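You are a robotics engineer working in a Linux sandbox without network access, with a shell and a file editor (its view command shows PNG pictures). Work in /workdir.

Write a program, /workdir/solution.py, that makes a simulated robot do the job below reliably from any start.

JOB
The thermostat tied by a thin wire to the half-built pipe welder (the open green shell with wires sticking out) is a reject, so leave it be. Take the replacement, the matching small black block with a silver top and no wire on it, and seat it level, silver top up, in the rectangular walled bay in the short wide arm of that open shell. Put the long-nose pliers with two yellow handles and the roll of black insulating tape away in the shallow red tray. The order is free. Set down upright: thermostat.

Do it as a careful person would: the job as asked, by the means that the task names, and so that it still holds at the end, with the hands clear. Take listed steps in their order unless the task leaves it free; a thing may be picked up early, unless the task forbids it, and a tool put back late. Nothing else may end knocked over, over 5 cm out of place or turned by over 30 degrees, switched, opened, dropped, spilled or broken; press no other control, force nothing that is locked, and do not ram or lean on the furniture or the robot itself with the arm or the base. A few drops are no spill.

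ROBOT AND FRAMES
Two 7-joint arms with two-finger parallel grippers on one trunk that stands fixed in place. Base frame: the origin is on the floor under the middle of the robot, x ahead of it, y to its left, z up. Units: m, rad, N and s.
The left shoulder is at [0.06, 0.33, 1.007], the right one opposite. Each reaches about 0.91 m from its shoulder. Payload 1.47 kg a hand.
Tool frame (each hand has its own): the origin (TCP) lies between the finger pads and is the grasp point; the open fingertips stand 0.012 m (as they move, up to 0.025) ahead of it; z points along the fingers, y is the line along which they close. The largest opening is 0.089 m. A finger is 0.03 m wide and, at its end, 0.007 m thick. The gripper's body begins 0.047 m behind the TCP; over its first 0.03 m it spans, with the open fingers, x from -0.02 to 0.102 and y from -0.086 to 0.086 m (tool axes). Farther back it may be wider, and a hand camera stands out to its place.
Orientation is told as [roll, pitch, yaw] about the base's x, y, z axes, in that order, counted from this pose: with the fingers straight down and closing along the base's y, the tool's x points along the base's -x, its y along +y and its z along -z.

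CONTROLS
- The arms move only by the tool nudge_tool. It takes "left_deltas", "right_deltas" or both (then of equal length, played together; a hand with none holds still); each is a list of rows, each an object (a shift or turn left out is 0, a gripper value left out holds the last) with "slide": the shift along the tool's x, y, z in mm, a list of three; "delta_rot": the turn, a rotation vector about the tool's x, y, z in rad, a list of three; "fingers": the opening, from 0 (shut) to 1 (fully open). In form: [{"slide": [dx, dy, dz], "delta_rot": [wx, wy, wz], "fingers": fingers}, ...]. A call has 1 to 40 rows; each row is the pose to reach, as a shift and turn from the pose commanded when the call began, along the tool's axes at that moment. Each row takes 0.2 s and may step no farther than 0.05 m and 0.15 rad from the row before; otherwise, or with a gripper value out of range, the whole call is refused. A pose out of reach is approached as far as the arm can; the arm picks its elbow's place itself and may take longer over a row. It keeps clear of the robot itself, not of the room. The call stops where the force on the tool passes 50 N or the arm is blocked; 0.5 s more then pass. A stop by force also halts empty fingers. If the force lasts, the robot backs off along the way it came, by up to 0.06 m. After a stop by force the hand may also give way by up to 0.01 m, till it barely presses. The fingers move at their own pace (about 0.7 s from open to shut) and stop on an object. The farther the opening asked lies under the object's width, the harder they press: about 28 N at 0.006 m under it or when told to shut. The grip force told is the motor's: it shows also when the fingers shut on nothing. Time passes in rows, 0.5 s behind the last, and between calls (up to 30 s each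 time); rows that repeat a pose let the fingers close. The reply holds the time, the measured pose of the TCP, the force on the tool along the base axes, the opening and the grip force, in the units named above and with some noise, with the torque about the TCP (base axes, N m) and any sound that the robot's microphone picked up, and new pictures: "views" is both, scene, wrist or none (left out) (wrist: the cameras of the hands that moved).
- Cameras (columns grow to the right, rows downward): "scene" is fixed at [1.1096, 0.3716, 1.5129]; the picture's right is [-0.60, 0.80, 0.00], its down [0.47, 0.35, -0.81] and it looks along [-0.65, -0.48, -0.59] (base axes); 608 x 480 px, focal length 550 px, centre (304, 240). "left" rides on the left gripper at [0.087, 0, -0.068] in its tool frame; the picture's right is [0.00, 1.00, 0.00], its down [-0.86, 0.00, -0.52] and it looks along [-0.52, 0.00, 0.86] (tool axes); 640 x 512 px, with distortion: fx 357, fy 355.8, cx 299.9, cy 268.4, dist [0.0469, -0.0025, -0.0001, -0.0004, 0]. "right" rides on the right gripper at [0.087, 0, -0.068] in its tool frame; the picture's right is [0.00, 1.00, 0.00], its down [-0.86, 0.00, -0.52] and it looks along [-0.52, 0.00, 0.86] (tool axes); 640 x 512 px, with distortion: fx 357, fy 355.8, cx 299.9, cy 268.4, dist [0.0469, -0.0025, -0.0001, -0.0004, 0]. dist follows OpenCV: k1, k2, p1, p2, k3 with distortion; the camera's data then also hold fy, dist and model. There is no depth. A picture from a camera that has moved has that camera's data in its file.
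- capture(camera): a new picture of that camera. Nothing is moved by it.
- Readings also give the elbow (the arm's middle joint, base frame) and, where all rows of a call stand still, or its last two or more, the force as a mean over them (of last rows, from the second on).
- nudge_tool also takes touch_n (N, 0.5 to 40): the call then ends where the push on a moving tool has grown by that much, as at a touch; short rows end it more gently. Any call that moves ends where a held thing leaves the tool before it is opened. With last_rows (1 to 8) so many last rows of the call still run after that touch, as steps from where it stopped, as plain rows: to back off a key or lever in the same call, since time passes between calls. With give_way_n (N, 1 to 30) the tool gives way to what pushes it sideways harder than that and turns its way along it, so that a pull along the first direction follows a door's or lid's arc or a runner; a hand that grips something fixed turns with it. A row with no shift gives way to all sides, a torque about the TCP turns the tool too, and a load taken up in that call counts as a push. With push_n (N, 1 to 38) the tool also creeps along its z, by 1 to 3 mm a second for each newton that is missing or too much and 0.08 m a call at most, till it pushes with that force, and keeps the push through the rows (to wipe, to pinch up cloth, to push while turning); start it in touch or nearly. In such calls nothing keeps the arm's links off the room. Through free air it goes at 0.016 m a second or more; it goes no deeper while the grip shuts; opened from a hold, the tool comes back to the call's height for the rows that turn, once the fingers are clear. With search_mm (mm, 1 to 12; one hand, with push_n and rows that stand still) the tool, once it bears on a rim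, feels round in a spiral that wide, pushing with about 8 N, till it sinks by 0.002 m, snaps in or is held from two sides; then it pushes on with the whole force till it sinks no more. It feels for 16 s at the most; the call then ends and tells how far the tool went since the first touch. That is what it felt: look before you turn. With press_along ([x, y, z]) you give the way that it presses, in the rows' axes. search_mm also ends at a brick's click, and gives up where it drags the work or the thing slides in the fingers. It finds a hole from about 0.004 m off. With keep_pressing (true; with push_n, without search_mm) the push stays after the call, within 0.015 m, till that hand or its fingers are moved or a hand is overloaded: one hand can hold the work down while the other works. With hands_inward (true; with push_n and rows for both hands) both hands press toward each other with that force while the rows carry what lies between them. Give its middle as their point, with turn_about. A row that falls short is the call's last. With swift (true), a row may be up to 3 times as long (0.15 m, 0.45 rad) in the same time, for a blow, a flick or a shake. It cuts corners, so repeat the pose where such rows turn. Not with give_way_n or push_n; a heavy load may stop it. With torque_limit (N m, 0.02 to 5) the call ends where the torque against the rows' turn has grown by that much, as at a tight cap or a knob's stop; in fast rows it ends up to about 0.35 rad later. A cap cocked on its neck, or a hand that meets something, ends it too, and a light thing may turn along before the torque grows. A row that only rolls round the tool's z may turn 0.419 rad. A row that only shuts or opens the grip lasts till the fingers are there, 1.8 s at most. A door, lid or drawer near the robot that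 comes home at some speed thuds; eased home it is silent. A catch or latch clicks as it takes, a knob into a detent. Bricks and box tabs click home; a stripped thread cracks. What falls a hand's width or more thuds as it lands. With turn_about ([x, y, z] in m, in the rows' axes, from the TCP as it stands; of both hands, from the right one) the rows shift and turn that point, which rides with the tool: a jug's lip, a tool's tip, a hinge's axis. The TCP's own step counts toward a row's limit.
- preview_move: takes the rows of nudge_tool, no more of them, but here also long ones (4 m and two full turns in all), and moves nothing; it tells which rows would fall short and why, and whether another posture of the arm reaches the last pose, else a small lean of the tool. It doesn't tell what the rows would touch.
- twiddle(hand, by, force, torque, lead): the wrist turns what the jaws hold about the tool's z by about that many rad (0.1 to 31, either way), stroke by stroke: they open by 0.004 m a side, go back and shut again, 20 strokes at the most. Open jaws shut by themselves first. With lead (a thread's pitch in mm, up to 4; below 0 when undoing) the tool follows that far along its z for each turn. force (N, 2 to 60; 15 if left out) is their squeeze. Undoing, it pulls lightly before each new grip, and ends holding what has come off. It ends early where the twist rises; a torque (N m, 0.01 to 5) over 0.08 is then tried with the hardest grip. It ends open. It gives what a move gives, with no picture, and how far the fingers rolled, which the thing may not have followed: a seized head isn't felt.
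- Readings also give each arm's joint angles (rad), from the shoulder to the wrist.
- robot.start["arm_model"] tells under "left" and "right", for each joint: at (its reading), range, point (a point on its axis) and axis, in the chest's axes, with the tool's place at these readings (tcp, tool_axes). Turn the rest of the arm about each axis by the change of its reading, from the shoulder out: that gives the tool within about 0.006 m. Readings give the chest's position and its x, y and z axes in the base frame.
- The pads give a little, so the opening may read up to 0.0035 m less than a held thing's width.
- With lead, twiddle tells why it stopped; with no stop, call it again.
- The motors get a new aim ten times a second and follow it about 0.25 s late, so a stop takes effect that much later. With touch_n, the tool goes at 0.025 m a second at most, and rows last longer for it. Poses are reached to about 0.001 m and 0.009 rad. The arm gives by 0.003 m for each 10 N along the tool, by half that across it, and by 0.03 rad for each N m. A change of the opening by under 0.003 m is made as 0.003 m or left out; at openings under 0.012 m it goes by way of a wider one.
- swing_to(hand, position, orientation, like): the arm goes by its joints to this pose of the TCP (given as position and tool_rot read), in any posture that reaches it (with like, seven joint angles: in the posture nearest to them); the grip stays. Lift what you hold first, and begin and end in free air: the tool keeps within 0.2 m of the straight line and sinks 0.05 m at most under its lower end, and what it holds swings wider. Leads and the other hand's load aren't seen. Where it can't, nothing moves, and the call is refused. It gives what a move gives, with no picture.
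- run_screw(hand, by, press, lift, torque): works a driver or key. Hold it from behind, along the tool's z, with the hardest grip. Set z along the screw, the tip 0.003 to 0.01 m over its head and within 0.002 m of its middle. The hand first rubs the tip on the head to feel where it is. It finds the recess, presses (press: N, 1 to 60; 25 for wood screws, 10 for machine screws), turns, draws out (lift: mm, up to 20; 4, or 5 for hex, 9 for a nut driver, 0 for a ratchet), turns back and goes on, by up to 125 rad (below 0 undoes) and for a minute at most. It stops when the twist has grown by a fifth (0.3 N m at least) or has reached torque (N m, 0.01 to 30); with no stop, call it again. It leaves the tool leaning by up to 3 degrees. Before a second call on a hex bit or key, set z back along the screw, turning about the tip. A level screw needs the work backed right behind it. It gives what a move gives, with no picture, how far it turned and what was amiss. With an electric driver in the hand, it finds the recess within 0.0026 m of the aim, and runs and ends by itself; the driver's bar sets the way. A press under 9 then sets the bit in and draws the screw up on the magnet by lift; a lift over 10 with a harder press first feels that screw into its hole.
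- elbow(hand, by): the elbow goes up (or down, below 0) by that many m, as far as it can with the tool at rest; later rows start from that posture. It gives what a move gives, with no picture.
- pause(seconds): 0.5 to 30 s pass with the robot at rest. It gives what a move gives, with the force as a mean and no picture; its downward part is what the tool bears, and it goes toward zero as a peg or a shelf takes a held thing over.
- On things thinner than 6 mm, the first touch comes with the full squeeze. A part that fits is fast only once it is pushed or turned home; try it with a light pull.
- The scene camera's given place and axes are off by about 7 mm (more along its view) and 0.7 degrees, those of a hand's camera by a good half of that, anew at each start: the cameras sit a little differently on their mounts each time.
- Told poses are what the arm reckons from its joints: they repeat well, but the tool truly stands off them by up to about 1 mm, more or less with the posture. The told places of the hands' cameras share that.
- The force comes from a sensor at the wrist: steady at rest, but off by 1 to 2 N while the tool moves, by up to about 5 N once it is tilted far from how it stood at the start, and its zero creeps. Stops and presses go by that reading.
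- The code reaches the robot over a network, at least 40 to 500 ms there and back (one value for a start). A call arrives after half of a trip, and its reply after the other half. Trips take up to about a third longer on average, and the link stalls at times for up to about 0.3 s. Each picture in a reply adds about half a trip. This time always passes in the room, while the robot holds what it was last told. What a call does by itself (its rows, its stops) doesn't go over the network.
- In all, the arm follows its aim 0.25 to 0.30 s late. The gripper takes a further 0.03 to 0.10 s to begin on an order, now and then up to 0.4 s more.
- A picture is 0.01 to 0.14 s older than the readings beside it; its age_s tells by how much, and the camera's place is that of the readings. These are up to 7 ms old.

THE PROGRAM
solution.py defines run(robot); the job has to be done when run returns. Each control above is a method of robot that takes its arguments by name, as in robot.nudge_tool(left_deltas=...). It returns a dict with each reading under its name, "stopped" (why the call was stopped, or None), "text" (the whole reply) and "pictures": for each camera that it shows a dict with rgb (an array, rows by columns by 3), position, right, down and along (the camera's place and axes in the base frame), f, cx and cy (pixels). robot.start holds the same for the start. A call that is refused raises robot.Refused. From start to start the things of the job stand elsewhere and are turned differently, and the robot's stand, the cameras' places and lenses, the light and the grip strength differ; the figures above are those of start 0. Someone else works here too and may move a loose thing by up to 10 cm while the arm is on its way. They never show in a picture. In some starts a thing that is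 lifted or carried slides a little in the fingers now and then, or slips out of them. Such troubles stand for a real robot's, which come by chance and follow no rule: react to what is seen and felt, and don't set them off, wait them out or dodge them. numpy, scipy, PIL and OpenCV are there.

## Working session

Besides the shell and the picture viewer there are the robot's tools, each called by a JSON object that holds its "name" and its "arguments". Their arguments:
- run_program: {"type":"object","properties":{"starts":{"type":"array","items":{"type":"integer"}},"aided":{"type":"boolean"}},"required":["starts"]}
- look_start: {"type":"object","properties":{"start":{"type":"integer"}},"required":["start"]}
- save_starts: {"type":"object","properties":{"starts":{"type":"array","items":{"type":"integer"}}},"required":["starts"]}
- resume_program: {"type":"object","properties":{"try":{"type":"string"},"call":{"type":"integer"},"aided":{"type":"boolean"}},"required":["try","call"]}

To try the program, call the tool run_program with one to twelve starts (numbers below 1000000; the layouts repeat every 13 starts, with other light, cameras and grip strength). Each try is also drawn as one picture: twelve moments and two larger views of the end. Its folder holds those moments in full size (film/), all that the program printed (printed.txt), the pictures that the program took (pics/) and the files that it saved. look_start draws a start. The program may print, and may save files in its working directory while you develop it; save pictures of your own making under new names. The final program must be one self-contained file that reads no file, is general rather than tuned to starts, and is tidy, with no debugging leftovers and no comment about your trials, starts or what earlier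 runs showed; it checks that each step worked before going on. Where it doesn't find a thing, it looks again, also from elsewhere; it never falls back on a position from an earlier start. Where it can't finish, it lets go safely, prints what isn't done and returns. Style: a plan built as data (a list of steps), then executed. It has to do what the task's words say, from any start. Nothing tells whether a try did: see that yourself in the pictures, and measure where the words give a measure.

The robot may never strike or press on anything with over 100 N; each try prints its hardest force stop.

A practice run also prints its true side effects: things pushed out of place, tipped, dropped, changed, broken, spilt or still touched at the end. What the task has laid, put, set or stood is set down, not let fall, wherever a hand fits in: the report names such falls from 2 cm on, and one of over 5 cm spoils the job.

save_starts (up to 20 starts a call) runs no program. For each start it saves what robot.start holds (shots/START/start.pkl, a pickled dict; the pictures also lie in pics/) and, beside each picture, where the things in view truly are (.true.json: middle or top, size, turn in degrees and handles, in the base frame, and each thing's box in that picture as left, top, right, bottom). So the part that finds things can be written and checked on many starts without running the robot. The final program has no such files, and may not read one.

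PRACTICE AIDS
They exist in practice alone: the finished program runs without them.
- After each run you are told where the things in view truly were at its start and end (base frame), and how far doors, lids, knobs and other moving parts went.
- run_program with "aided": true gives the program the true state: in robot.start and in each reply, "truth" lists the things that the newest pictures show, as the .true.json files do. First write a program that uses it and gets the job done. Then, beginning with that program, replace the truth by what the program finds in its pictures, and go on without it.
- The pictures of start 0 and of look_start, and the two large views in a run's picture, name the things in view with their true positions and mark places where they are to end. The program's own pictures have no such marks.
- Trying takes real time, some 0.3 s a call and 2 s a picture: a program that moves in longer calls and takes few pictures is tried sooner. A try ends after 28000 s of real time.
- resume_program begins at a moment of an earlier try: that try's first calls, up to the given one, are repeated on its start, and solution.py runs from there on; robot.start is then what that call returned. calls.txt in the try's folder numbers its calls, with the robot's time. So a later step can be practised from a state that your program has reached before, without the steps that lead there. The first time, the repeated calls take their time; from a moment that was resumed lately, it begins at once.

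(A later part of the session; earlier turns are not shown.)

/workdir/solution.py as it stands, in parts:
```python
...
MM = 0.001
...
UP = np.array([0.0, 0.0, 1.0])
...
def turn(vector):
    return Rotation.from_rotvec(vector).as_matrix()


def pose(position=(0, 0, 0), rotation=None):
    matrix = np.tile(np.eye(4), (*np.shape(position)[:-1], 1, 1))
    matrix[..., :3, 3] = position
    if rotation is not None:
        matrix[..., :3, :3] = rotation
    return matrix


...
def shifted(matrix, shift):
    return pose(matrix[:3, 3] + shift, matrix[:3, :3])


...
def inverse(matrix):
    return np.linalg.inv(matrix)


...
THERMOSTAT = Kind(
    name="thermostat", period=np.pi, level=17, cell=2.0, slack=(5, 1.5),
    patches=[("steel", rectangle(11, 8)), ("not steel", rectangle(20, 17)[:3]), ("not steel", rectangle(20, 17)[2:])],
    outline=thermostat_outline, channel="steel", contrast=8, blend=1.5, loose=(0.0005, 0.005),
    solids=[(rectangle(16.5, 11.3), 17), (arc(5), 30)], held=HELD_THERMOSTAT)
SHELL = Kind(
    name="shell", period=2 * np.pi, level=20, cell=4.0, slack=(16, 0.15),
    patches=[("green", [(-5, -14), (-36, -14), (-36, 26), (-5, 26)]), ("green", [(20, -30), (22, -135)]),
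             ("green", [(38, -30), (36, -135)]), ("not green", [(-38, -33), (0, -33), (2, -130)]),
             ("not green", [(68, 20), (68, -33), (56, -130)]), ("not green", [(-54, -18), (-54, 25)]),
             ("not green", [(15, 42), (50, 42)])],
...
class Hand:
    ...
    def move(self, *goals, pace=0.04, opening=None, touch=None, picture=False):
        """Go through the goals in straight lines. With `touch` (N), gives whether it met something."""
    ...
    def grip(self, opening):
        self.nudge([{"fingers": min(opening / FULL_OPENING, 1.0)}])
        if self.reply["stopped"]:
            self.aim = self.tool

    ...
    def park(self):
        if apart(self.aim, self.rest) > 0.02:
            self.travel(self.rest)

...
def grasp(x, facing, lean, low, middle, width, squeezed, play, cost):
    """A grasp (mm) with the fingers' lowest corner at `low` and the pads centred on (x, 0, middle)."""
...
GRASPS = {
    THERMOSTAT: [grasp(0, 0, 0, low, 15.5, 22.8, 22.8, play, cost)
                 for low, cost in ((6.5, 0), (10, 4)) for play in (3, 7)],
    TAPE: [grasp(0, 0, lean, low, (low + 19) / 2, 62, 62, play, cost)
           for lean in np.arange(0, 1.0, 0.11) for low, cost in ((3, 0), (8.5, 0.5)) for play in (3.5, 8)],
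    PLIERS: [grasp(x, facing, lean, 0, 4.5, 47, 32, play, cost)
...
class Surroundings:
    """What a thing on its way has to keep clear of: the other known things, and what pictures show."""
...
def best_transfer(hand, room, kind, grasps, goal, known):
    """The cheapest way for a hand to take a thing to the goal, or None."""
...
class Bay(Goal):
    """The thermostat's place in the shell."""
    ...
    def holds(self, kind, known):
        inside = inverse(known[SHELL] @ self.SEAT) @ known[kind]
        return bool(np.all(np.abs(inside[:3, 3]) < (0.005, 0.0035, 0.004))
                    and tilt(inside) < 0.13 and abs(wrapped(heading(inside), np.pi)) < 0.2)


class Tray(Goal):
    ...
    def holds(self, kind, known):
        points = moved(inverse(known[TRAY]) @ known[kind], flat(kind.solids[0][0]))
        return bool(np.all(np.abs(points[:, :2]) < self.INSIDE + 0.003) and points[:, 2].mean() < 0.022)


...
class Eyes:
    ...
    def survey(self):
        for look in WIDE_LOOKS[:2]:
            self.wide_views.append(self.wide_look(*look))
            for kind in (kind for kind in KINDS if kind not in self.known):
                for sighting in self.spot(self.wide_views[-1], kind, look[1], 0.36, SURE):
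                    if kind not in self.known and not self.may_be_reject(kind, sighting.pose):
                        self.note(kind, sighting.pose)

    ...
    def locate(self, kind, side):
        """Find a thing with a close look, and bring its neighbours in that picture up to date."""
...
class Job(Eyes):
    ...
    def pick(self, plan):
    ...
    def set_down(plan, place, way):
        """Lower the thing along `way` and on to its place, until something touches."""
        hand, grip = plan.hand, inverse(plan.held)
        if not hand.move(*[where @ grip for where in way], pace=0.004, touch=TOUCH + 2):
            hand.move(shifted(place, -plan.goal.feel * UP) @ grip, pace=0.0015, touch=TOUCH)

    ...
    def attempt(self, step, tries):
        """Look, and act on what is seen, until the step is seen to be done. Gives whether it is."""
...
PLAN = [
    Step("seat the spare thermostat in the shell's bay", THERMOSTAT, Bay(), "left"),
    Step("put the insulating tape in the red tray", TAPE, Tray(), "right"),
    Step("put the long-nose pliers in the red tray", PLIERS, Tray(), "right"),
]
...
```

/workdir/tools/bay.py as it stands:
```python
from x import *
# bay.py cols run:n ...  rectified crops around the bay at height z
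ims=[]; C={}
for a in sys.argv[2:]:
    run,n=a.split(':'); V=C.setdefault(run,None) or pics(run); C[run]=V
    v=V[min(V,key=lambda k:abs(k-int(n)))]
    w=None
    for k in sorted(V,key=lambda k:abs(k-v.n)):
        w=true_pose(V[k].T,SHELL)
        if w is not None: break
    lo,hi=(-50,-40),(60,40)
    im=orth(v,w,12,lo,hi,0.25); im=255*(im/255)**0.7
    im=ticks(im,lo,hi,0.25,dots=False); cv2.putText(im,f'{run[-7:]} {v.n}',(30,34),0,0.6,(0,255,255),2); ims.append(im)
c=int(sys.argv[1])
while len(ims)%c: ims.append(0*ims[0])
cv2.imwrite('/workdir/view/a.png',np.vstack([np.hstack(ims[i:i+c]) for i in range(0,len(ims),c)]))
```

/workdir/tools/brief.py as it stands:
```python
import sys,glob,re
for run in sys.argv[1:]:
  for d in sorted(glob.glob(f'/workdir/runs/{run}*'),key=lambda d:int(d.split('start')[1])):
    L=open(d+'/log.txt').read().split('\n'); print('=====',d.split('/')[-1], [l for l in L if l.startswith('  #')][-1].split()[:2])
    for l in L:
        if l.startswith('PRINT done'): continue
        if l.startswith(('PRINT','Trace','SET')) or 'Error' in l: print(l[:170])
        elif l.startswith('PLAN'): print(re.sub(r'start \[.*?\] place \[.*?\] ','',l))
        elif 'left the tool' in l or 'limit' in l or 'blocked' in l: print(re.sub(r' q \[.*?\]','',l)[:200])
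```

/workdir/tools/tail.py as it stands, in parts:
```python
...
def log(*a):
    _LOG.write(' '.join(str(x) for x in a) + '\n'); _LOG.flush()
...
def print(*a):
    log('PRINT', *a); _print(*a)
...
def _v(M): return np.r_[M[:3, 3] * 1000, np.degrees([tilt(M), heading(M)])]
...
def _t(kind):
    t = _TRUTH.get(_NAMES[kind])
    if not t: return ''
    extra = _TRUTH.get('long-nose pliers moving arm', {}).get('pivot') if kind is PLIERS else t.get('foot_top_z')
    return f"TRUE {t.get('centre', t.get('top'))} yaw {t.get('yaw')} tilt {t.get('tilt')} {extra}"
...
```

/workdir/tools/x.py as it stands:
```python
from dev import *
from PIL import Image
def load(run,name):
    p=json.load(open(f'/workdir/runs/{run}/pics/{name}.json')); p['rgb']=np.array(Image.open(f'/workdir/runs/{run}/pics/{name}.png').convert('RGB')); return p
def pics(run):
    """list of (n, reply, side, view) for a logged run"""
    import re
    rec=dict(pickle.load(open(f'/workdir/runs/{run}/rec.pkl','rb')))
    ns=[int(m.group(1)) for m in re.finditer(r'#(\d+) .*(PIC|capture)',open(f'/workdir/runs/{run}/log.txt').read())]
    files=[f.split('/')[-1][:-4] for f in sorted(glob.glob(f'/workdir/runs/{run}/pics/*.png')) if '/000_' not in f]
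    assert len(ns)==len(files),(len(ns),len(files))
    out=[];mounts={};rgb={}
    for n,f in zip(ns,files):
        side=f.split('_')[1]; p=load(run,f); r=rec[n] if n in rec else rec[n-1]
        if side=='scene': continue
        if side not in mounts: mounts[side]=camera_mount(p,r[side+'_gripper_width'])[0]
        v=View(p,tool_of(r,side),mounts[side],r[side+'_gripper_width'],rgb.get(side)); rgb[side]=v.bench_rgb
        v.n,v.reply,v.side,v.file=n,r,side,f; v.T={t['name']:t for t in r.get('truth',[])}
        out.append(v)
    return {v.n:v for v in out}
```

View /workdir/view/a.png

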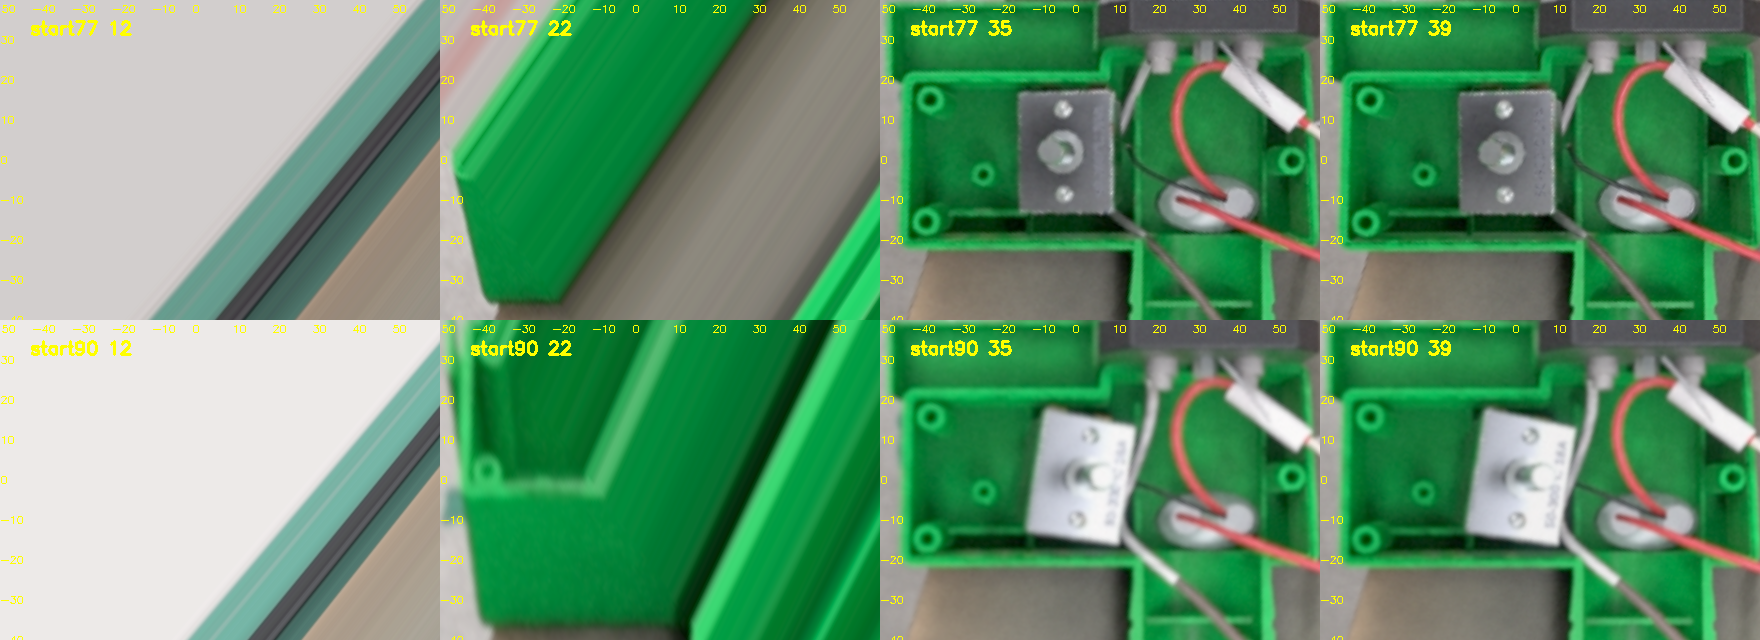

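```bash
cd /workdir; grep -v '^  #' runs/018_start90/log.txt | cut -c1-230 | tail -42; echo; grep aslant runs/018*/log.txt runs/015*/log.txt | cut -c1-220
```

```text
    spot tray r=0.36 0.5s 1.00*0.97 [ 834.1 -197.6  806.1    6.8   20. ]
    spot pliers r=0.36 1.2s 0.99*0.94 [711.2 -40.8 800.1   0.1   3.9]
    spot tape r=0.36 0.5s 0.98*1.00 [ 650.9 -209.9  799.9    0.5   -0. ]
    spot thermostat r=0.36 2.2s 1.00*1.00 [628.4 -83.2 800.1   0.  162.4]
    mount 0.86 [ 2.1  2.2  0.5  0.5  4.  -2.9]
    spot shell r=0.36 3.9s 0.99*0.88 [632.3 228.4 800.    0.   17.1]
    spot thermostat r=0.36 1.7s 1.00*0.96 [628.5 -86.1 800.    0.  163.4]
    spot shell r=0.03 11.9s 0.93*0.98 [632.4 229.5 800.1   0.   17. ] 0.79*0.98 [632.4 229.5 800.1   0.   17. ]
LOCATED shell [632.4 229.5 800.1   0.   17. ] TRUE [0.632, 0.229, 0.802] yaw -73.0 tilt None None
    spot thermostat r=0.03 0.8s 0.99*0.96 [627.9 -84.  800.6   0.  163. ]
    spot pliers r=0.012 0.1s 0.98*0.88 [710.5 -41.6 800.    0.1   4. ]
    spot tape r=0.012 0.0s
LOCATED thermostat [627.9 -84.  800.6   0.  163. ] TRUE [0.627, -0.084, 0.815] yaw 163.0 tilt 0 [0.8, 0.83]
PLAN thermostat right Bench cost 11.3 pads [ 0.  0. 14.] open 41 lean 23 start [627.9 -84.  800.6   0.  -17. ] place [633.1  14.8 800.    0.  -17. ] gaps pick 6.7 place 18.6 body 23.0 11.8s
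    refit thermostat support 0.98 moved [  0.5  -1.2   0.6  -0.3  -0.  -11.2] TRUE [0.627, -0.084, 0.815] yaw 163.0 tilt 0 [0.8, 0.83]
SET DOWN thermostat off [ 0.1  0.5  1.4  0.   1.8 -0.8] tips 5.6
    spot shell r=0.03 4.9s 0.93*0.98 [632.4 229.6 800.2   0.   17. ] 0.80*0.98 [632.4 229.6 800.2   0.   17. ]
LOCATED shell [632.4 229.6 800.2   0.   17. ] TRUE [0.632, 0.229, 0.802] yaw -73.0 tilt None None
    spot thermostat r=0.03 0.3s 1.00*0.95 [633.8  16.6 800.8   0.  164.2]
    aslant thermostat support 0.82 at [635.9  19.3 802.3  12.8 164.1] 1.5s TRUE [0.633, 0.016, 0.815] yaw 164.0 tilt 0 [0.8, 0.83]
    spot pliers r=0.012 0.2s
LOCATED thermostat [635.9  19.3 802.3  12.8 164.1] TRUE [0.633, 0.016, 0.815] yaw 164.0 tilt 0 [0.8, 0.83]
PLAN thermostat left Bay cost 4.7 pads [ 0.   0.  15.5] open 37 lean 13 start [635.9  19.3 802.3  12.8 -15.9] place [632.4 229.6 802.2   0.  -73. ] gaps pick 6.7 place 2.2 body 2.0 3.5s
    refit thermostat support 0.83 moved [ -0.2  -0.1  -0.6  -2.   -0.4 -29.7] TRUE [0.633, 0.016, 0.815] yaw 164.0 tilt 0 [0.8, 0.83]
    held thermostat support 0.46 moved [-0.   1.1 -0.4 -1.2 48.7 -7.6] at [635.   21.1 838.3  11.8 -17.7] 0.1s TRUE [0.633, 0.017, 0.852] yaw 162.0 tilt 0 [0.837, 0.867]
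    held thermostat support 0.46 moved [ 0.1 -0.2  0.4 -0.1  1.4 -0.4] at [614.5 224.1 838.8   0.2 -72.6] 0.1s TRUE [0.614, 0.224, 0.853] yaw 107.0 tilt 12 [0.835, 0.87]
    refit shell support 0.94 moved [-0.2 -0.2  0.4 -1.2 -0.6 -2.6] TRUE [0.632, 0.229, 0.802] yaw -73.0 tilt None None
SET DOWN thermostat off [-0.2 -0.3  6.   3.8  1.4 -3.4] tips 11.8
SET PRESSED off [ 0.   0.3  7.  -1.1 -1.7  5.3]
    spot shell r=0.03 3.8s 0.93*0.87 [632.7 229.6 800.3   0.   17. ] 0.79*0.45 [627.6 245.8 799.6   0.   17. ] 0.78*0.42 [642.1 198.4 800.3   0.   17. ]
    spot thermostat r=0.012 0.2s
LOCATED shell [632.7 229.6 800.3   0.   17. ] TRUE [0.632, 0.229, 0.802] yaw -73.0 tilt None None
    spot thermostat r=0.03 0.3s 0.99*0.83 [631.8 229.5 800.3   0.   98.4]
    aslant thermostat support 0.89 at [626.7 227.6 806.8  21.   98.6] 1.6s TRUE [0.632, 0.23, 0.821] yaw 98.0 tilt 19 [0.802, 0.84]
LOCATED thermostat [626.7 227.6 806.8  21.   98.6] TRUE [0.632, 0.23, 0.821] yaw 98.0 tilt 19 [0.802, 0.84]
    spot shell r=0.03 3.4s 0.93*0.85 [632.6 229.6 800.4   0.   17. ] 0.79*0.47 [627.5 245.7 799.6   0.   17.1] 0.79*0.42 [642.  198.4 800.3   0.   17.2]
    spot thermostat r=0.012 0.2s 1.00*0.84 [632.  229.1 800.3   0.   98.4]
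LOCATED shell [632.6 229.6 800.4   0.   17. ] TRUE [0.632, 0.229, 0.802] yaw -73.0 tilt None None
    spot thermostat r=0.03 0.2s 0.99*0.83 [632.1 229.  800.3   0.   98. ]
    aslant thermostat support 0.74 at [630.1 225.5 806.5  15.7  99.8] 1.2s TRUE [0.632, 0.23, 0.821] yaw 98.0 tilt 19 [0.802, 0.84]
LOCATED thermostat [630.1 225.5 806.5  15.7  99.8] TRUE [0.632, 0.23, 0.821] yaw 98.0 tilt 19 [0.802, 0.84]
PRINT NOT DONE: seat the spare thermostat in the shell's bay

runs/018_start38/log.txt:    aslant thermostat support 0.98 at [634.5  13.8 801.2   1.2 163.5] 1.5s TRUE [0.634, 0.015, 0.815] yaw 164.0 tilt 0 [0.8, 0.83]
runs/018_start38/log.txt:    aslant thermostat support 0.94 at [630.5 227.9 803.5   2.  106.1] 1.4s TRUE [0.63, 0.23, 0.817] yaw 106.0 tilt 0 [0.802, 0.833]
runs/018_start38/log.txt:    aslant thermostat support 0.95 at [630.2 228.1 803.2   1.3 105.8] 1.5s TRUE [0.63, 0.23, 0.817] yaw 106.0 tilt 0 [0.802, 0.833]
runs/018_start42/log.txt:    aslant thermostat support 0.98 at [581.6 227.3 804.3   1.5 110.9] 1.8s TRUE [0.582, 0.228, 0.817] yaw 111.0 tilt 0 [0.802, 0.833]
runs/018_start42/log.txt:    aslant thermostat support 0.94 at [581.9 226.5 802.8   1.6 111.2] 1.8s TRUE [0.582, 0.228, 0.817] yaw 111.0 tilt 0 [0.802, 0.833]
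runs/018_start51/log.txt:    aslant thermostat support 0.84 at [640.7  14.9 801.9   8.3 162.9] 1.5s TRUE [0.641, 0.014, 0.815] yaw 163.0 tilt 0 [0.8, 0.83]
runs/018_start51/log.txt:    aslant thermostat support 0.96 at [630.  231.5 802.5   2.3 103.7] 1.4s TRUE [0.63, 0.231, 0.817] yaw 104.0 tilt 0 [0.802, 0.833]
runs/018_start51/log.txt:    aslant thermostat support 0.95 at [630.  231.5 802.7   2.5 103.6] 1.5s TRUE [0.63, 0.231, 0.817] yaw 104.0 tilt 0 [0.802, 0.833]
runs/018_start64/log.txt:    aslant thermostat support 0.99 at [640.1  11.8 801.8   1.7 164.3] 1.2s TRUE [0.64, 0.012, 0.815] yaw 164.0 tilt 0 [0.8, 0.83]
runs/018_start64/log.txt:    aslant thermostat support 0.86 at [630.1 226.4 803.3   1.4 106. ] 1.6s TRUE [0.631, 0.228, 0.817] yaw 106.0 tilt 0 [0.802, 0.833]
runs/018_start64/log.txt:    aslant thermostat support 0.93 at [630.2 226.4 803.5   1.2 105.9] 1.2s TRUE [0.631, 0.228, 0.817] yaw 106.0 tilt 0 [0.802, 0.833]
runs/018_start77/log.txt:    aslant thermostat support 0.97 at [634.6  14.5 802.    0.7 163.7] 1.5s TRUE [0.633, 0.015, 0.815] yaw 164.0 tilt 0 [0.8, 0.83]
runs/018_start77/log.txt:    aslant thermostat support 0.96 at [631.6 231.  807.2  13.1 107.4] 1.2s TRUE [0.628, 0.231, 0.819] yaw 108.0 tilt 12 [0.802, 0.837]
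runs/018_start77/log.txt:    aslant thermostat support 0.79 at [627.5 232.1 805.5   9.6 108.2] 1.3s TRUE [0.628, 0.231, 0.819] yaw 108.0 tilt 12 [0.802, 0.837]
runs/018_start90/log.txt:    aslant thermostat support 0.82 at [635.9  19.3 802.3  12.8 164.1] 1.5s TRUE [0.633, 0.016, 0.815] yaw 164.0 tilt 0 [0.8, 0.83]
runs/018_start90/log.txt:    aslant thermostat support 0.89 at [626.7 227.6 806.8  21.   98.6] 1.6s TRUE [0.632, 0.23, 0.821] yaw 98.0 tilt 19 [0.802, 0.84]
runs/018_start90/log.txt:    aslant thermostat support 0.74 at [630.1 225.5 806.5  15.7  99.8] 1.2s TRUE [0.632, 0.23, 0.821] yaw 98.0 tilt 19 [0.802, 0.84]
runs/015_start24/log.txt:    aslant thermostat support 0.98 at [631.5 229.  803.3   1.2 105. ] 1.6s TRUE [0.632, 0.228, 0.817] yaw -75.0 tilt 0 [0.802, 0.833]
runs/015_start24/log.txt:    aslant tape support 1.00 at [ 865.5 -185.7  803.9    1.2   -0. ] 0.5s TRUE [0.866, -0.185, 0.813] yaw 5.0 tilt 180 [0.804, 0.823]
runs/015_start24/log.txt:    aslant pliers support 0.90 at [ 840.  -147.2  802.2    1.9   30.2] 0.8s TRUE [0.814, -0.153, 0.809] yaw -150.0 tilt 0 [0.841, -0.147, 0.804]
runs/015_start24/log.txt:    aslant thermostat support 0.98 at [631.1 228.8 803.    1.1 105. ] 1.1s TRUE [0.632, 0.228, 0.817] yaw -75.0 tilt 0 [0.802, 0.833]
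runs/015_start24/log.txt:    aslant tape support 1.00 at [ 865.4 -185.   803.3    0.4   -0. ] 0.8s TRUE [0.866, -0.185, 0.813] yaw 4.0 tilt 180 [0.804, 0.823]
runs/015_start24/log.txt:    aslant pliers support 0.91 at [ 839.9 -146.5  804.5    1.9   30.5] 0.9s TRUE [0.814, -0.153, 0.809] yaw -150.0 tilt 0 [0.841, -0.147, 0.804]
runs/015_start27/log.txt:    aslant thermostat support 0.86 at [580.8 228.  804.2   1.2 106.3] 1.0s TRUE [0.581, 0.226, 0.817] yaw -74.0 tilt 0 [0.802, 0.833]
runs/015_start27/log.txt:    aslant tape support 1.00 at [ 725.6 -319.2  802.4    9.4   -0.7] 0.5s TRUE [0.724, -0.318, 0.813] yaw 119.0 tilt 7 [0.799, 0.827]
runs/015_start27/log.txt:    aslant tape support 1.00 at [ 782.4 -149.4  804.3    3.3    0.1] 0.5s TRUE [0.783, -0.148, 0.815] yaw 134.0 tilt 2 [0.804, 0.826]
runs/015_start27/log.txt:    aslant pliers support 0.93 at [ 816.7 -168.3  806.     5.4   58.3] 1.5s TRUE [0.797, -0.185, 0.814] yaw -122.0 tilt 5 [0.817, -0.168, 0.808]
runs/015_start27/log.txt:    aslant thermostat support 0.86 at [580.5 228.1 804.3   0.9 106.1] 1.0s TRUE [0.581, 0.226, 0.817] yaw -74.0 tilt 0 [0.802, 0.833]
runs/015_start27/log.txt:    aslant tape support 1.00 at [ 782.6 -149.6  804.5    3.8   -0. ] 0.5s TRUE [0.783, -0.148, 0.815] yaw 134.0 tilt 2 [0.804, 0.826]
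runs/015_start27/log.txt:    aslant pliers support 0.93 at [ 816.6 -168.2  804.2    6.1   58.2] 1.1s TRUE [0.797, -0.185, 0.814] yaw -122.0 tilt 5 [0.817, -0.168, 0.808]
runs/015_start28/log.txt:    aslant thermostat support 0.90 at [531.1 226.4 803.6   1.  107. ] 1.1s TRUE [0.531, 0.226, 0.817] yaw -73.0 tilt 0 [0.802, 0.833]
runs/015_start28/log.txt:    aslant tape support 1.00 at [ 758.8 -185.   805.7    3.     0.1] 0.5s TRUE [0.758, -0.185, 0.815] yaw -92.0 tilt 1 [0.805, 0.825]
runs/015_start28/log.txt:    aslant pliers support 0.92 at [ 713.6 -182.9  805.4    5.6   99.2] 1.0s TRUE [0.71, -0.209, 0.813] yaw -81.0 tilt 4 [0.714, -0.183, 0.807]
runs/015_start28/log.txt:    aslant thermostat support 0.96 at [531.1 226.9 803.9   1.1 106.6] 1.2s TRUE [0.531, 0.226, 0.817] yaw -73.0 tilt 0 [0.802, 0.833]
runs/015_start28/log.txt:    aslant tape support 1.00 at [ 757.8 -185.   803.2    1.1    0. ] 0.6s TRUE [0.758, -0.185, 0.814] yaw -93.0 tilt 0 [0.804, 0.824]
runs/015_start28/log.txt:    aslant pliers support 0.92 at [ 713.3 -182.9  806.8    4.6   99.4] 1.7s TRUE [0.71, -0.209, 0.813] yaw -81.0 tilt 4 [0.714, -0.183, 0.807]
runs/015_start30/log.txt:    aslant thermostat support 0.98 at [631.8 279.5 803.7   2.  107. ] 1.9s TRUE [0.631, 0.28, 0.817] yaw 107.0 tilt 0 [0.802, 0.833]
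runs/015_start30/log.txt:    aslant tape support 1.00 at [ 862.8 -131.9  805.9    2.7    0.2] 0.5s TRUE [0.863, -0.131, 0.813] yaw -60.0 tilt 0 [0.804, 0.823]
runs/015_start30/log.txt:    aslant pliers support 0.83 at [ 830.9 -102.7  804.3    9.4   37. ] 0.8s TRUE [0.806, -0.114, 0.809] yaw -143.0 tilt 0 [0.832, -0.104, 0.804]
runs/015_start30/log.txt:    aslant thermostat support 0.99 at [631.6 280.4 803.2   1.4 106.8] 0.9s TRUE [0.631, 0.28, 0.817] yaw 107.0 tilt 0 [0.802, 0.833]
runs/015_start30/log.txt:    aslant tape support 1.00 at [ 862.4 -130.7  803.8    2.3    0.1] 0.5s TRUE [0.863, -0.131, 0.813] yaw -60.0 tilt 0 [0.804, 0.823]
runs/015_start30/log.txt:    aslant pliers support 0.84 at [ 830.9 -102.8  803.1    9.    36.9] 0.9s TRUE [0.806, -0.114, 0.809] yaw -143.0 tilt 0 [0.832, -0.104, 0.804]
runs/015_start33/log.txt:    aslant thermostat support 0.98 at [581.9 178.5 803.4   1.2 106.8] 1.2s TRUE [0.581, 0.18, 0.817] yaw 107.0 tilt 0 [0.802, 0.833]
runs/015_start33/log.txt:    aslant tape support 1.00 at [ 733.3 -205.6  806.     2.9   -0.4] 0.5s TRUE [0.732, -0.205, 0.813] yaw -116.0 tilt 0 [0.804, 0.823]
runs/015_start33/log.txt:    aslant pliers support 0.93 at [ 644.  -107.4  800.     6.9  170.1] 0.8s TRUE [0.667, -0.121, 0.805] yaw -10.0 tilt 7 [0.643, -0.108, 0.8]
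runs/015_start33/log.txt:    aslant pliers support 0.93 at [648.9 -96.2 801.4   9.5 165. ] 1.3s TRUE [0.671, -0.112, 0.805] yaw -15.0 tilt 9 [0.648, -0.097, 0.801]
runs/015_start33/log.txt:    aslant pliers support 0.96 at [ 744.4 -251.5  804.     2.5 -151.9] 1.1s TRUE [0.77, -0.247, 0.809] yaw 28.0 tilt 0 [0.743, -0.252, 0.804]
runs/015_start33/log.txt:    aslant thermostat support 0.93 at [582.1 177.9 803.5   1.5 106.8] 2.3s TRUE [0.581, 0.18, 0.817] yaw 107.0 tilt 0 [0.802, 0.833]
runs/015_start33/log.txt:    aslant tape support 1.00 at [ 730.3 -208.9  804.9    1.3   -0. ] 1.1s TRUE [0.73, -0.209, 0.813] yaw -116.0 tilt 0 [0.804, 0.823]
runs/015_start33/log.txt:    aslant pliers support 0.96 at [ 744.4 -251.7  802.2    1.3 -151.8] 1.6s TRUE [0.77, -0.247, 0.809] yaw 28.0 tilt 0 [0.743, -0.252, 0.804]
runs/015_start38/log.txt:    aslant thermostat support 0.98 at [633.7  13.8 801.5   1.3 164.8] 2.2s TRUE [0.633, 0.015, 0.815] yaw 165.0 tilt 0 [0.8, 0.83]
runs/015_start38/log.txt:    aslant thermostat support 0.88 at [631.2 227.6 806.1   7.5 106.9] 0.8s TRUE [0.63, 0.231, 0.82] yaw 107.0 tilt 6 [0.803, 0.837]
runs/015_start38/log.txt:    aslant thermostat support 0.92 at [631.7 227.4 805.    7.8 108.1] 1.0s TRUE [0.63, 0.23, 0.819] yaw 108.0 tilt 7 [0.802, 0.837]
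runs/015_start38/log.txt:    aslant thermostat support 0.96 at [632.6 229.5 806.8  17.3 108.8] 1.8s TRUE [0.628, 0.229, 0.82] yaw 109.0 tilt 15 [0.802, 0.837]
runs/015_start38/log.txt:    aslant thermostat support 0.82 at [629.8 229.3 804.4   8.8 109.8] 1.8s TRUE [0.629, 0.229, 0.82] yaw 109.0 tilt 13 [0.802, 0.837]
runs/015_start38/log.txt:    aslant thermostat support 0.82 at [627.5 229.1 804.3   9.1 109.1] 1.3s TRUE [0.627, 0.228, 0.82] yaw 109.0 tilt 13 [0.802, 0.837]
runs/015_start38/log.txt:    aslant tape support 1.00 at [ 829.2 -237.7  813.4   13.8   -0.6] 1.0s TRUE [0.829, -0.24, 0.824] yaw -9.0 tilt 12 [0.806, 0.841]
runs/015_start38/log.txt:    aslant pliers support 0.92 at [ 857.  -207.5  806.6    2.4  -35.3] 1.7s TRUE [0.841, -0.186, 0.81] yaw 145.0 tilt 1 [0.858, -0.207, 0.805]
runs/015_start38/log.txt:    aslant thermostat support 0.83 at [627.8 228.9 804.5   9.9 109.2] 1.7s TRUE [0.627, 0.228, 0.82] yaw 109.0 tilt 13 [0.802, 0.837]
runs/015_start38/log.txt:    aslant thermostat support 0.68 at [627.1 224.8 803.1   9.9 112.2] 1.8s TRUE [0.626, 0.224, 0.821] yaw 110.0 tilt 23 [0.802, 0.839]
runs/015_start38/log.txt:    aslant thermostat support 0.46 at [717.7 426.1 803.8  27.8  48.4] 2.4s TRUE [0.626, 0.224, 0.821] yaw 110.0 tilt 23 [0.802, 0.839]
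runs/015_start38/log.txt:    aslant thermostat support 0.51 at [ 818.8   19.6  790.    20.5 -142.2] 1.6s TRUE [0.626, 0.224, 0.821] yaw 110.0 tilt 23 [0.802, 0.839]
runs/015_start38/log.txt:    aslant thermostat support 0.59 at [808.1  64.5 822.1  40.3 159.4] 2.0s TRUE [0.626, 0.224, 0.821] yaw 110.0 tilt 23 [0.802, 0.839]
runs/015_start38/log.txt:    aslant thermostat support 0.48 at [709.2 448.4 803.7  12.6 126.5] 2.0s TRUE [0.626, 0.224, 0.821] yaw 110.0 tilt 23 [0.802, 0.839]
runs/015_start38/log.txt:    aslant thermostat support 0.53 at [ 856.1 -199.5  793.1   34.4  150.6] 1.7s TRUE [0.626, 0.224, 0.821] yaw 110.0 tilt 23 [0.802, 0.839]
runs/015_start38/log.txt:    aslant thermostat support 0.35 at [ 592.4 -328.3  817.6   57.1    1.5] 1.8s TRUE [0.626, 0.224, 0.821] yaw 110.0 tilt 23 [0.802, 0.839]
runs/015_start38/log.txt:    aslant thermostat support 0.41 at [ 770.7 -258.6  798.    32.4 -164.2] 1.6s TRUE [0.626, 0.224, 0.821] yaw 110.0 tilt 23 [0.802, 0.839]
runs/015_start38/log.txt:    aslant thermostat support 0.34 at [ 600.9 -248.1  793.    48.4   87.7] 1.8s TRUE [0.626, 0.224, 0.821] yaw 110.0 tilt 23 [0.802, 0.839]
runs/015_start38/log.txt:    aslant thermostat support 0.27 at [ 525.8 -145.4  816.2   41.7  102.3] 1.4s TRUE [0.626, 0.224, 0.821] yaw 110.0 tilt 23 [0.802, 0.839]
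runs/015_start38/log.txt:    aslant thermostat support 0.27 at [ 457.  -539.7  795.5   54.1  179.8] 1.7s TRUE [0.626, 0.224, 0.821] yaw 110.0 tilt 23 [0.802, 0.839]
runs/015_start38/log.txt:    aslant thermostat support 0.28 at [ 519.5 -348.9  788.5   38.9 -128.1] 1.7s TRUE [0.626, 0.224, 0.821] yaw 110.0 tilt 23 [0.802, 0.839]
runs/015_start38/log.txt:    aslant thermostat support 0.26 at [ 574.3 -505.9  805.3   47.3  -34.2] 1.6s TRUE [0.626, 0.224, 0.821] yaw 110.0 tilt 23 [0.802, 0.839]
runs/015_start38/log.txt:    aslant thermostat support 0.22 at [ 887.7 -601.9  811.7   16.7   51.9] 1.7s TRUE [0.626, 0.224, 0.821] yaw 110.0 tilt 23 [0.802, 0.839]
runs/015_start38/log.txt:    aslant thermostat support 0.30 at [ 813.  -549.   811.7   42.8   93.4] 1.8s TRUE [0.626, 0.224, 0.821] yaw 110.0 tilt 23 [0.802, 0.839]
runs/015_start38/log.txt:    aslant tape support 1.00 at [ 830.  -236.   814.6   19.9    1.7] 0.9s TRUE [0.829, -0.24, 0.822] yaw -9.0 tilt 13 [0.805, 0.839]
runs/015_start38/log.txt:    aslant pliers support 0.92 at [ 857.2 -207.4  805.9    1.8  -35.2] 1.7s TRUE [0.841, -0.186, 0.81] yaw 145.0 tilt 1 [0.858, -0.207, 0.805]
runs/015_start38/log.txt:    aslant thermostat support 0.73 at [626.5 223.7 802.6   4.7 111.1] 1.3s TRUE [0.626, 0.224, 0.821] yaw 110.0 tilt 23 [0.802, 0.839]
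runs/015_start38/log.txt:    aslant tape support 1.00 at [ 829.1 -237.6  811.8   13.8   -0.7] 0.8s TRUE [0.829, -0.24, 0.822] yaw -9.0 tilt 13 [0.805, 0.839]
runs/015_start38/log.txt:    aslant pliers support 0.92 at [ 857.3 -207.3  805.     1.6  -35.1] 1.3s TRUE [0.841, -0.186, 0.81] yaw 145.0 tilt 1 [0.858, -0.207, 0.805]
```

```bash
cd /workdir; cat > tools/exp7.py <<'EOF'

PLAN[1:] = []
def scoop(self, place, known):
    axes = known[SHELL][:3, :3]
    deep = STATE['deep']
    out = []
    for x, z, dip in ((-7, 36, 0), (-7, 15, .3), (-7, 9.8, .3), (2, max(6.8, deep), .3), (10.8, deep, .3), (10.8, deep, 0)):
        edge = axes @ np.array([x - 10.8 * np.cos(dip), 0, z - 2 + 10.8 * np.sin(dip)]) * MM
        out.append(pose(place[:3, 3] + edge, turn(dip * axes[:, 1]) @ place[:3, :3]))
    return out
Bay.way_in = scoop
STATE = {'deep': 7.5}
def _run(robot):
    job = Job(robot); job.survey(); step = PLAN[0]
    log('SET first', job.attempt(step, 2), _t(THERMOSTAT))
    GRASPS[THERMOSTAT] = [grasp(0, 0, 0, 21, 26, 5, 5, 5, 0)]
    STATE['deep'] = 4.2; Bay.press = None
    hand = job.hands['left']
    for k in range(3):
        try:
            room = Surroundings(job.known, THERMOSTAT, SHELL, job.wide_views + job.close_views, job.misses)
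            plan = best_transfer(hand, room, THERMOSTAT, GRASPS[THERMOSTAT], step.goal, job.known)
            job.pick(plan)
            log('SET gripped', hand.opening)
            way = scoop(None, plan.place, job.known); grip = inverse(plan.held)
            hand.move(shifted(hand.aim, 0.034 * UP), pace=0.008, picture=True)
            log('SET lifted', hand.opening, _t(THERMOSTAT), _v(hand.tool @ plan.held))
            hand.move(way[0] @ grip, pace=0.02, picture=True)
            job.set_down(plan, plan.place, way)
            hand.move(hand.aim, picture=True)
            hand.grip(0.014)
            job.locate(SHELL, 'left'); job.locate(THERMOSTAT, 'left')
            log('SET result', step.goal.holds(THERMOSTAT, job.known), _t(THERMOSTAT), _t(SHELL))
        except Trouble as e:
            print('trouble', e); hand.grip(0.014); break
    hand.park()
EOF
cat src/*.py tools/tail.py tools/exp7.py > solution.py; python -c "import solution"; rm -f log.txt
```

```text
(no output)
```

{"name": "run_program", "arguments": {"starts": [77,38,3], "aided": true}}

```text
start 77: the program ran to its end; ended at 229 s after 80 calls; force stops 0; side effects: none; picture: runs/019_start77/film.png
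truly, at the start (base frame, m): spare thermostat middle [0.627, -0.084, 0.815], turned 163.0 degrees; thermostat bay of the half-built welder top [0.632, 0.229, 0.802], turned -73.0 degrees; long-nose pliers middle [0.684, -0.035, 0.805], turned -176.0 degrees; thermostat tray middle [0.835, -0.197, 0.821], turned 20.0 degrees; insulating tape middle [0.651, -0.21, 0.809], turned 38.0 degrees; cord brown core middle [0.667, 0.21, 0.823]; black lamp link middle [0.655, 0.231, 0.813]; half-built pipe welder middle [0.639, 0.222, 0.82], turned -73.0 degrees; short red lamp lead middle [0.665, 0.247, 0.826]; rubber band middle [0.641, 0.295, 0.822]; short lead sleeve middle [0.669, 0.255, 0.829], turned -23.0 degrees; bubble wrap middle [0.638, 0.322, 0.82], its own corners [[0.642, 0.369, 0.817], [0.662, 0.295, 0.827], [0.68, 0.283, 0.826], [0.65, 0.365, 0.809]], 44% lying open; long red lamp lead middle [0.704, 0.224, 0.826]; taped sheet of dot stickers middle [0.582, 0.305, 0.754], its own corners [[0.568, 0.34, 0.72], [0.568, 0.27, 0.72], [0.598, 0.27, 0.788], [0.598, 0.34, 0.788]], 46% lying open; cord blue core middle [0.715, 0.208, 0.823]; thermostat capillary middle [0.703, 0.263, 0.823]
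truly, at the end (base frame, m): spare thermostat middle [0.634, 0.231, 0.817], turned 107.0 degrees; thermostat bay of the half-built welder top [0.635, 0.229, 0.802], turned -72.0 degrees; long-nose pliers middle [0.698, -0.029, 0.807], turned -172.0 degrees; thermostat tray middle [0.835, -0.197, 0.821], turned 20.0 degrees; insulating tape middle [0.651, -0.21, 0.809], turned 38.0 degrees; bubble wrap middle [0.644, 0.496, 0.813], its own corners [[0.648, 0.451, 0.819], [0.612, 0.519, 0.822], [0.605, 0.514, 0.808], [0.642, 0.451, 0.808]], 39% lying open; taped sheet of dot stickers middle [0.587, 0.41, 0.768], its own corners [[0.577, 0.43, 0.748], [0.577, 0.39, 0.748], [0.598, 0.39, 0.788], [0.598, 0.43, 0.788]], 53% lying open; wrapped heating plate middle [0.645, 0.504, 0.811], turned 118.0 degrees; bubble wrap middle [0.639, 0.322, 0.82], its own corners [[0.643, 0.37, 0.817], [0.664, 0.295, 0.827], [0.682, 0.284, 0.826], [0.651, 0.365, 0.809]], 44% lying open; steel stand foot middle [0.672, 0.423, 0.809], turned -63.0 degrees; rubber band middle [0.643, 0.295, 0.822]; taped sheet of dot stickers middle [0.582, 0.305, 0.754], its own corners [[0.568, 0.34, 0.72], [0.568, 0.27, 0.72], [0.598, 0.27, 0.788], [0.598, 0.34, 0.788]], 46% lying open; half-built pipe welder middle [0.641, 0.222, 0.82], turned -72.0 degrees; wide sleeve middle [0.693, 0.394, 0.801], turned -33.0 degrees; flat heat sink middle [0.718, 0.458, 0.808], turned 36.0 degrees; short lead sleeve middle [0.675, 0.259, 0.825], turned -29.0 degrees
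truly, parts that move: long-nose pliers moving arm turns from 0 (shut) to -14 (open) degrees: 0 at the start, 0 to 0 on the way, 0 at the end; meter mode key slides from 0 (shut) to 2 (open) mm: -0 at the start, -0 to -0 on the way, -0 at the end

start 38: the program ran to its end; ended at 231 s after 80 calls; force stops 0; side effects: none; picture: runs/019_start38/film.png
truly, at the start (base frame, m): spare thermostat middle [0.627, -0.084, 0.815], turned 163.0 degrees; thermostat bay of the half-built welder top [0.632, 0.229, 0.802], turned -73.0 degrees; long-nose pliers middle [0.684, -0.035, 0.805], turned -176.0 degrees; thermostat tray middle [0.835, -0.197, 0.821], turned 20.0 degrees; insulating tape middle [0.651, -0.21, 0.809], turned 38.0 degrees; long-nose pliers moving arm middle [0.658, -0.058, 0.805], turned to 0.0 degrees (shut 0.0, open -14.0); cord brown core middle [0.667, 0.21, 0.823]; short red lamp lead middle [0.665, 0.247, 0.826]; half-built pipe welder middle [0.639, 0.222, 0.82], turned -73.0 degrees; short lead sleeve middle [0.669, 0.255, 0.829], turned -23.0 degrees; rubber band middle [0.641, 0.295, 0.822]
truly, at the end (base frame, m): spare thermostat middle [0.636, 0.229, 0.818], turned 111.0 degrees; thermostat bay of the half-built welder top [0.638, 0.229, 0.802], turned -69.0 degrees; long-nose pliers middle [0.688, -0.017, 0.807], turned -168.0 degrees; thermostat tray middle [0.835, -0.197, 0.821], turned 20.0 degrees; insulating tape middle [0.651, -0.21, 0.809], turned 38.0 degrees; bubble wrap middle [0.644, 0.496, 0.813], its own corners [[0.648, 0.451, 0.819], [0.612, 0.519, 0.822], [0.605, 0.514, 0.808], [0.642, 0.451, 0.808]], 39% lying open; taped sheet of dot stickers middle [0.587, 0.41, 0.768], its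 own corners [[0.577, 0.43, 0.748], [0.577, 0.39, 0.748], [0.598, 0.39, 0.788], [0.598, 0.43, 0.788]], 53% lying open; bubble wrap middle [0.637, 0.322, 0.82], its own corners [[0.639, 0.37, 0.817], [0.664, 0.296, 0.827], [0.682, 0.285, 0.825], [0.647, 0.365, 0.809]], 44% lying open; steel stand foot middle [0.672, 0.423, 0.809], turned -63.0 degrees; rubber band middle [0.642, 0.295, 0.822]; taped sheet of dot stickers middle [0.582, 0.305, 0.754], its own corners [[0.568, 0.34, 0.72], [0.568, 0.27, 0.72], [0.598, 0.27, 0.788], [0.598, 0.34, 0.788]], 46% lying open; wide sleeve middle [0.693, 0.394, 0.801], turned -33.0 degrees; half-built pipe welder middle [0.645, 0.222, 0.82], turned -69.0 degrees; flat heat sink middle [0.718, 0.458, 0.808], turned 36.0 degrees; short lead sleeve middle [0.674, 0.26, 0.827], turned -23.0 degrees; short red lamp lead middle [0.674, 0.25, 0.825]
truly, parts that move: long-nose pliers moving arm turns from 0 (shut) to -14 (open) degrees: 0 at the start, 0 to 0 on the way, 0 at the end

start 3: the program ran to its end; ended at 206 s after 69 calls; force stops 0; side effects: none; picture: runs/019_start3/film.png
truly, at the start (base frame, m): spare thermostat middle [0.609, -0.002, 0.815], turned 71.0 degrees; thermostat bay of the half-built welder top [0.582, 0.229, 0.802], turned -73.0 degrees; long-nose pliers middle [0.642, -0.078, 0.805], turned -178.0 degrees; thermostat tray middle [0.768, -0.172, 0.817], turned -91.0 degrees; insulating tape middle [0.629, -0.291, 0.809], turned 126.0 degrees; long-nose pliers moving arm middle [0.615, -0.1, 0.805], turned to 0.0 degrees (shut 0.0, open -14.0); cord brown core middle [0.611, 0.207, 0.822]; finished welder flex middle [0.705, -0.346, 0.805]; short red lamp lead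 middle [0.615, 0.247, 0.826]; short lead sleeve middle [0.619, 0.255, 0.829], turned -23.0 degrees; half-built pipe welder middle [0.589, 0.222, 0.82], turned -73.0 degrees; rubber band middle [0.591, 0.295, 0.822]; long red lamp lead middle [0.652, 0.216, 0.825]; cord blue core middle [0.659, 0.197, 0.823]; bubble wrap middle [0.588, 0.322, 0.82], its own corners [[0.592, 0.369, 0.817], [0.612, 0.295, 0.827], [0.63, 0.283, 0.826], [0.6, 0.365, 0.809]], 44% lying open; splice sleeve middle [0.668, 0.213, 0.827], turned -23.0 degrees
truly, at the end (base frame, m): spare thermostat middle [0.59, 0.23, 0.822], turned 120.0 degrees; thermostat bay of the half-built welder top [0.588, 0.23, 0.802], turned -71.0 degrees; long-nose pliers middle [0.642, -0.078, 0.805], turned -178.0 degrees; thermostat tray middle [0.768, -0.172, 0.817], turned -91.0 degrees; insulating tape middle [0.629, -0.291, 0.809], turned 126.0 degrees; bubble wrap middle [0.594, 0.496, 0.813], its own corners [[0.598, 0.451, 0.819], [0.562, 0.519, 0.822], [0.555, 0.514, 0.808], [0.592, 0.451, 0.808]], 39% lying open; wrapped heating plate middle [0.595, 0.504, 0.811], turned 118.0 degrees; taped sheet of dot stickers middle [0.537, 0.41, 0.768], its own corners [[0.527, 0.43, 0.748], [0.527, 0.39, 0.748], [0.548, 0.39, 0.788], [0.548, 0.43, 0.788]], 53% lying open; bubble wrap middle [0.589, 0.323, 0.82], its own corners [[0.592, 0.37, 0.817], [0.615, 0.297, 0.827], [0.633, 0.285, 0.826], [0.6, 0.366, 0.809]], 44% lying open; steel stand foot middle [0.622, 0.423, 0.809], turned -63.0 degrees; rubber band middle [0.594, 0.296, 0.822]; wide sleeve middle [0.643, 0.394, 0.801], turned -33.0 degrees; taped sheet of dot stickers middle [0.532, 0.305, 0.754], its own corners [[0.518, 0.34, 0.72], [0.518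, 0.27, 0.72], [0.548, 0.27, 0.788], [0.548, 0.34, 0.788]], 46% lying open; half-built pipe welder middle [0.595, 0.222, 0.82], turned -71.0 degrees; flat heat sink middle [0.668, 0.458, 0.808], turned 36.0 degrees; smoothing paddle middle [0.666, 0.474, 0.82], turned 44.0 degrees
truly, parts that move: long-nose pliers moving arm turns from 0 (shut) to -14 (open) degrees: 0 at the start, 0 to 0 on the way, 0 at the end
```

```bash
cd /workdir; python tools/brief.py 019 | cut -c1-210; cd tools; python bay.py 5 $(for s in 77 38 3; do for n in $( [ $s = 3 ] && echo "22 34 46 57 68" || echo "35 45 57 68 79"); do echo 019_start$s:$n; done; done)
```

```text
===== 019_start3 ['#69', '206.1']
PLAN thermostat left Bay cost 4.3 pads [ 0.   0.  15.5] open 37 lean 0 gaps pick 40.2 place 2.8 body 2.0 2.9s
SET DOWN thermostat off [ 0.3  0.8  7.4  6.3 -2.9  1.2] tips 14.2
SET DOWN thermostat off [-0.1 -0.8  2.4  0.7 -2.3 -2.2] tips 9.9
SET PRESSED off [-0.   1.3  2.2 -1.1  2.6  3.6]
SET first True TRUE [0.583, 0.232, 0.819] yaw 111.0 tilt 6 [0.802, 0.836]
SET gripped 0.0059
SET lifted 0.0059 TRUE [0.583, 0.232, 0.854] yaw 111.0 tilt 7 [0.836, 0.871] [584.6 228.4 839.2   7.3 -68.9]
SET DOWN thermostat off [ 0.  -0.4  1.3  1.7 -4.1  1.7] tips 22.5
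SET result True TRUE [0.585, 0.231, 0.817] yaw 109.0 tilt 0 [0.802, 0.833] TRUE [0.588, 0.23, 0.802] yaw -70.0 tilt None None
SET gripped 0.0059
SET lifted 0.0059 TRUE [0.585, 0.231, 0.852] yaw 109.0 tilt 0 [0.836, 0.867] [584.8 229.2 836.7   1.1 -71.6]
SET DOWN thermostat off [ 0.4 -0.2  2.9  1.7  1.9  1.7] tips 24.0
SET result True TRUE [0.586, 0.229, 0.819] yaw 113.0 tilt 7 [0.802, 0.836] TRUE [0.588, 0.23, 0.802] yaw -70.0 tilt None None
SET gripped 0.0059
SET lifted 0.0059 TRUE [0.585, 0.229, 0.852] yaw 111.0 tilt 7 [0.836, 0.869] [586.7 227.9 837.3   6.5 -67.5]
SET DOWN thermostat off [   0.    -0.1    4.4 -181.3    1.9    0.8] tips 23.6
SET result False TRUE [0.59, 0.23, 0.822] yaw 120.0 tilt 12 [0.804, 0.839] TRUE [0.588, 0.23, 0.802] yaw -71.0 tilt None None
===== 019_start38 ['#80', '231.0']
PLAN thermostat right Bench cost 9.7 pads [ 0.  0. 14.] open 41 lean 23 gaps pick 6.8 place 18.1 body 22.0 3.4s
SET DOWN thermostat off [ 0.2  0.6  1.1  0.  -1.8  5.2] tips 5.0
PLAN thermostat left Bay cost 5.9 pads [ 0.   0.  15.5] open 37 lean 0 gaps pick 8.1 place 2.2 body 2.0 3.4s
SET DOWN thermostat off [ 0.6  0.1  3.5  2.1 -3.7 -2.4] tips 9.8
SET PRESSED off [ 0.6  0.6  0.9 -5.9  2.8 -1.7]
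SET first True TRUE [0.632, 0.228, 0.817] yaw 108.0 tilt 0 [0.802, 0.833]
SET gripped 0.0061
SET lifted 0.0061 TRUE [0.632, 0.228, 0.851] yaw 108.0 tilt 3 [0.835, 0.867] [629.8 229.8 837.7   7.2 -71.8]
SET DOWN thermostat off [ 0.4  0.   1.7 -4.4  0.1  1.4] tips 23.2
SET result True TRUE [0.633, 0.228, 0.818] yaw 109.0 tilt 4 [0.802, 0.834] TRUE [0.635, 0.229, 0.802] yaw -71.0 tilt None None
SET gripped 0.0061
SET lifted 0.0061 TRUE [0.633, 0.228, 0.852] yaw 109.0 tilt 3 [0.836, 0.868] [633.9 227.  837.6   3.1 -71.2]
SET DOWN thermostat off [ 0.  -0.2  0.7  1.7  1.7 -2.3] tips 21.3
SET result True TRUE [0.635, 0.229, 0.818] yaw 110.0 tilt 0 [0.802, 0.833] TRUE [0.637, 0.229, 0.802] yaw -70.0 tilt None None
SET gripped 0.0061
SET lifted 0.0061 TRUE [0.634, 0.228, 0.852] yaw 110.0 tilt 0 [0.837, 0.867] [635.  226.6 837.8   0.4 -70.1]
SET DOWN thermostat off [ 0.8 -0.2  0.9 -2.5 -4.2  0.1] tips 21.8
SET result True TRUE [0.636, 0.229, 0.818] yaw 111.0 tilt 0 [0.802, 0.833] TRUE [0.638, 0.229, 0.802] yaw -69.0 tilt None None
===== 019_start77 ['#80', '229.3']
PLAN thermostat right Bench cost 9.5 pads [ 0.  0. 14.] open 41 lean 23 gaps pick 6.8 place 18.1 body 22.0 3.4s
SET DOWN thermostat off [-0.3  0.5  1.2 -1.  -2.8  0.1] tips 5.0
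PLAN thermostat left Bay cost 4.3 pads [ 0.   0.  15.5] open 37 lean 0 gaps pick 7.7 place 2.2 body 2.0 3.1s
SET DOWN thermostat off [ 0.2  0.8  0.8  2.8 -0.4 -2. ] tips 7.1
SET PRESSED off [-0.1 -0.1 -0.5 -0.8  0.2 -1.7]
SET first True TRUE [0.633, 0.229, 0.817] yaw 107.0 tilt 0 [0.802, 0.833]
SET gripped 0.006
SET lifted 0.006 TRUE [0.633, 0.229, 0.851] yaw 107.0 tilt 0 [0.836, 0.867] [633.2 228.4 837.4   0.8 -72.7]
SET DOWN thermostat off [ 0.2  0.8  0.9  3.6  0.1 -2.2] tips 21.7
SET result True TRUE [0.634, 0.23, 0.817] yaw 107.0 tilt 0 [0.802, 0.833] TRUE [0.633, 0.229, 0.802] yaw -73.0 tilt None None
SET gripped 0.006
SET lifted 0.006 TRUE [0.633, 0.23, 0.851] yaw 107.0 tilt 0 [0.836, 0.867] [633.4 229.5 837.7   1.4 -72.7]
SET DOWN thermostat off [ 0.3  0.2  0.8 -0.5  0.3 -1.5] tips 21.5
SET result True TRUE [0.634, 0.229, 0.817] yaw 107.0 tilt 0 [0.802, 0.833] TRUE [0.634, 0.229, 0.802] yaw -72.0 tilt None None
SET gripped 0.006
SET lifted 0.006 TRUE [0.634, 0.229, 0.852] yaw 107.0 tilt 0 [0.837, 0.867] [634.5 227.6 838.3   1.4 -72.3]
SET DOWN thermostat off [ 0.3  0.7  1.4 -2.5  0.4  0.5] tips 22.0
SET result True TRUE [0.634, 0.231, 0.817] yaw 107.0 tilt 0 [0.802, 0.833] TRUE [0.635, 0.229, 0.802] yaw -72.0 tilt None None
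```

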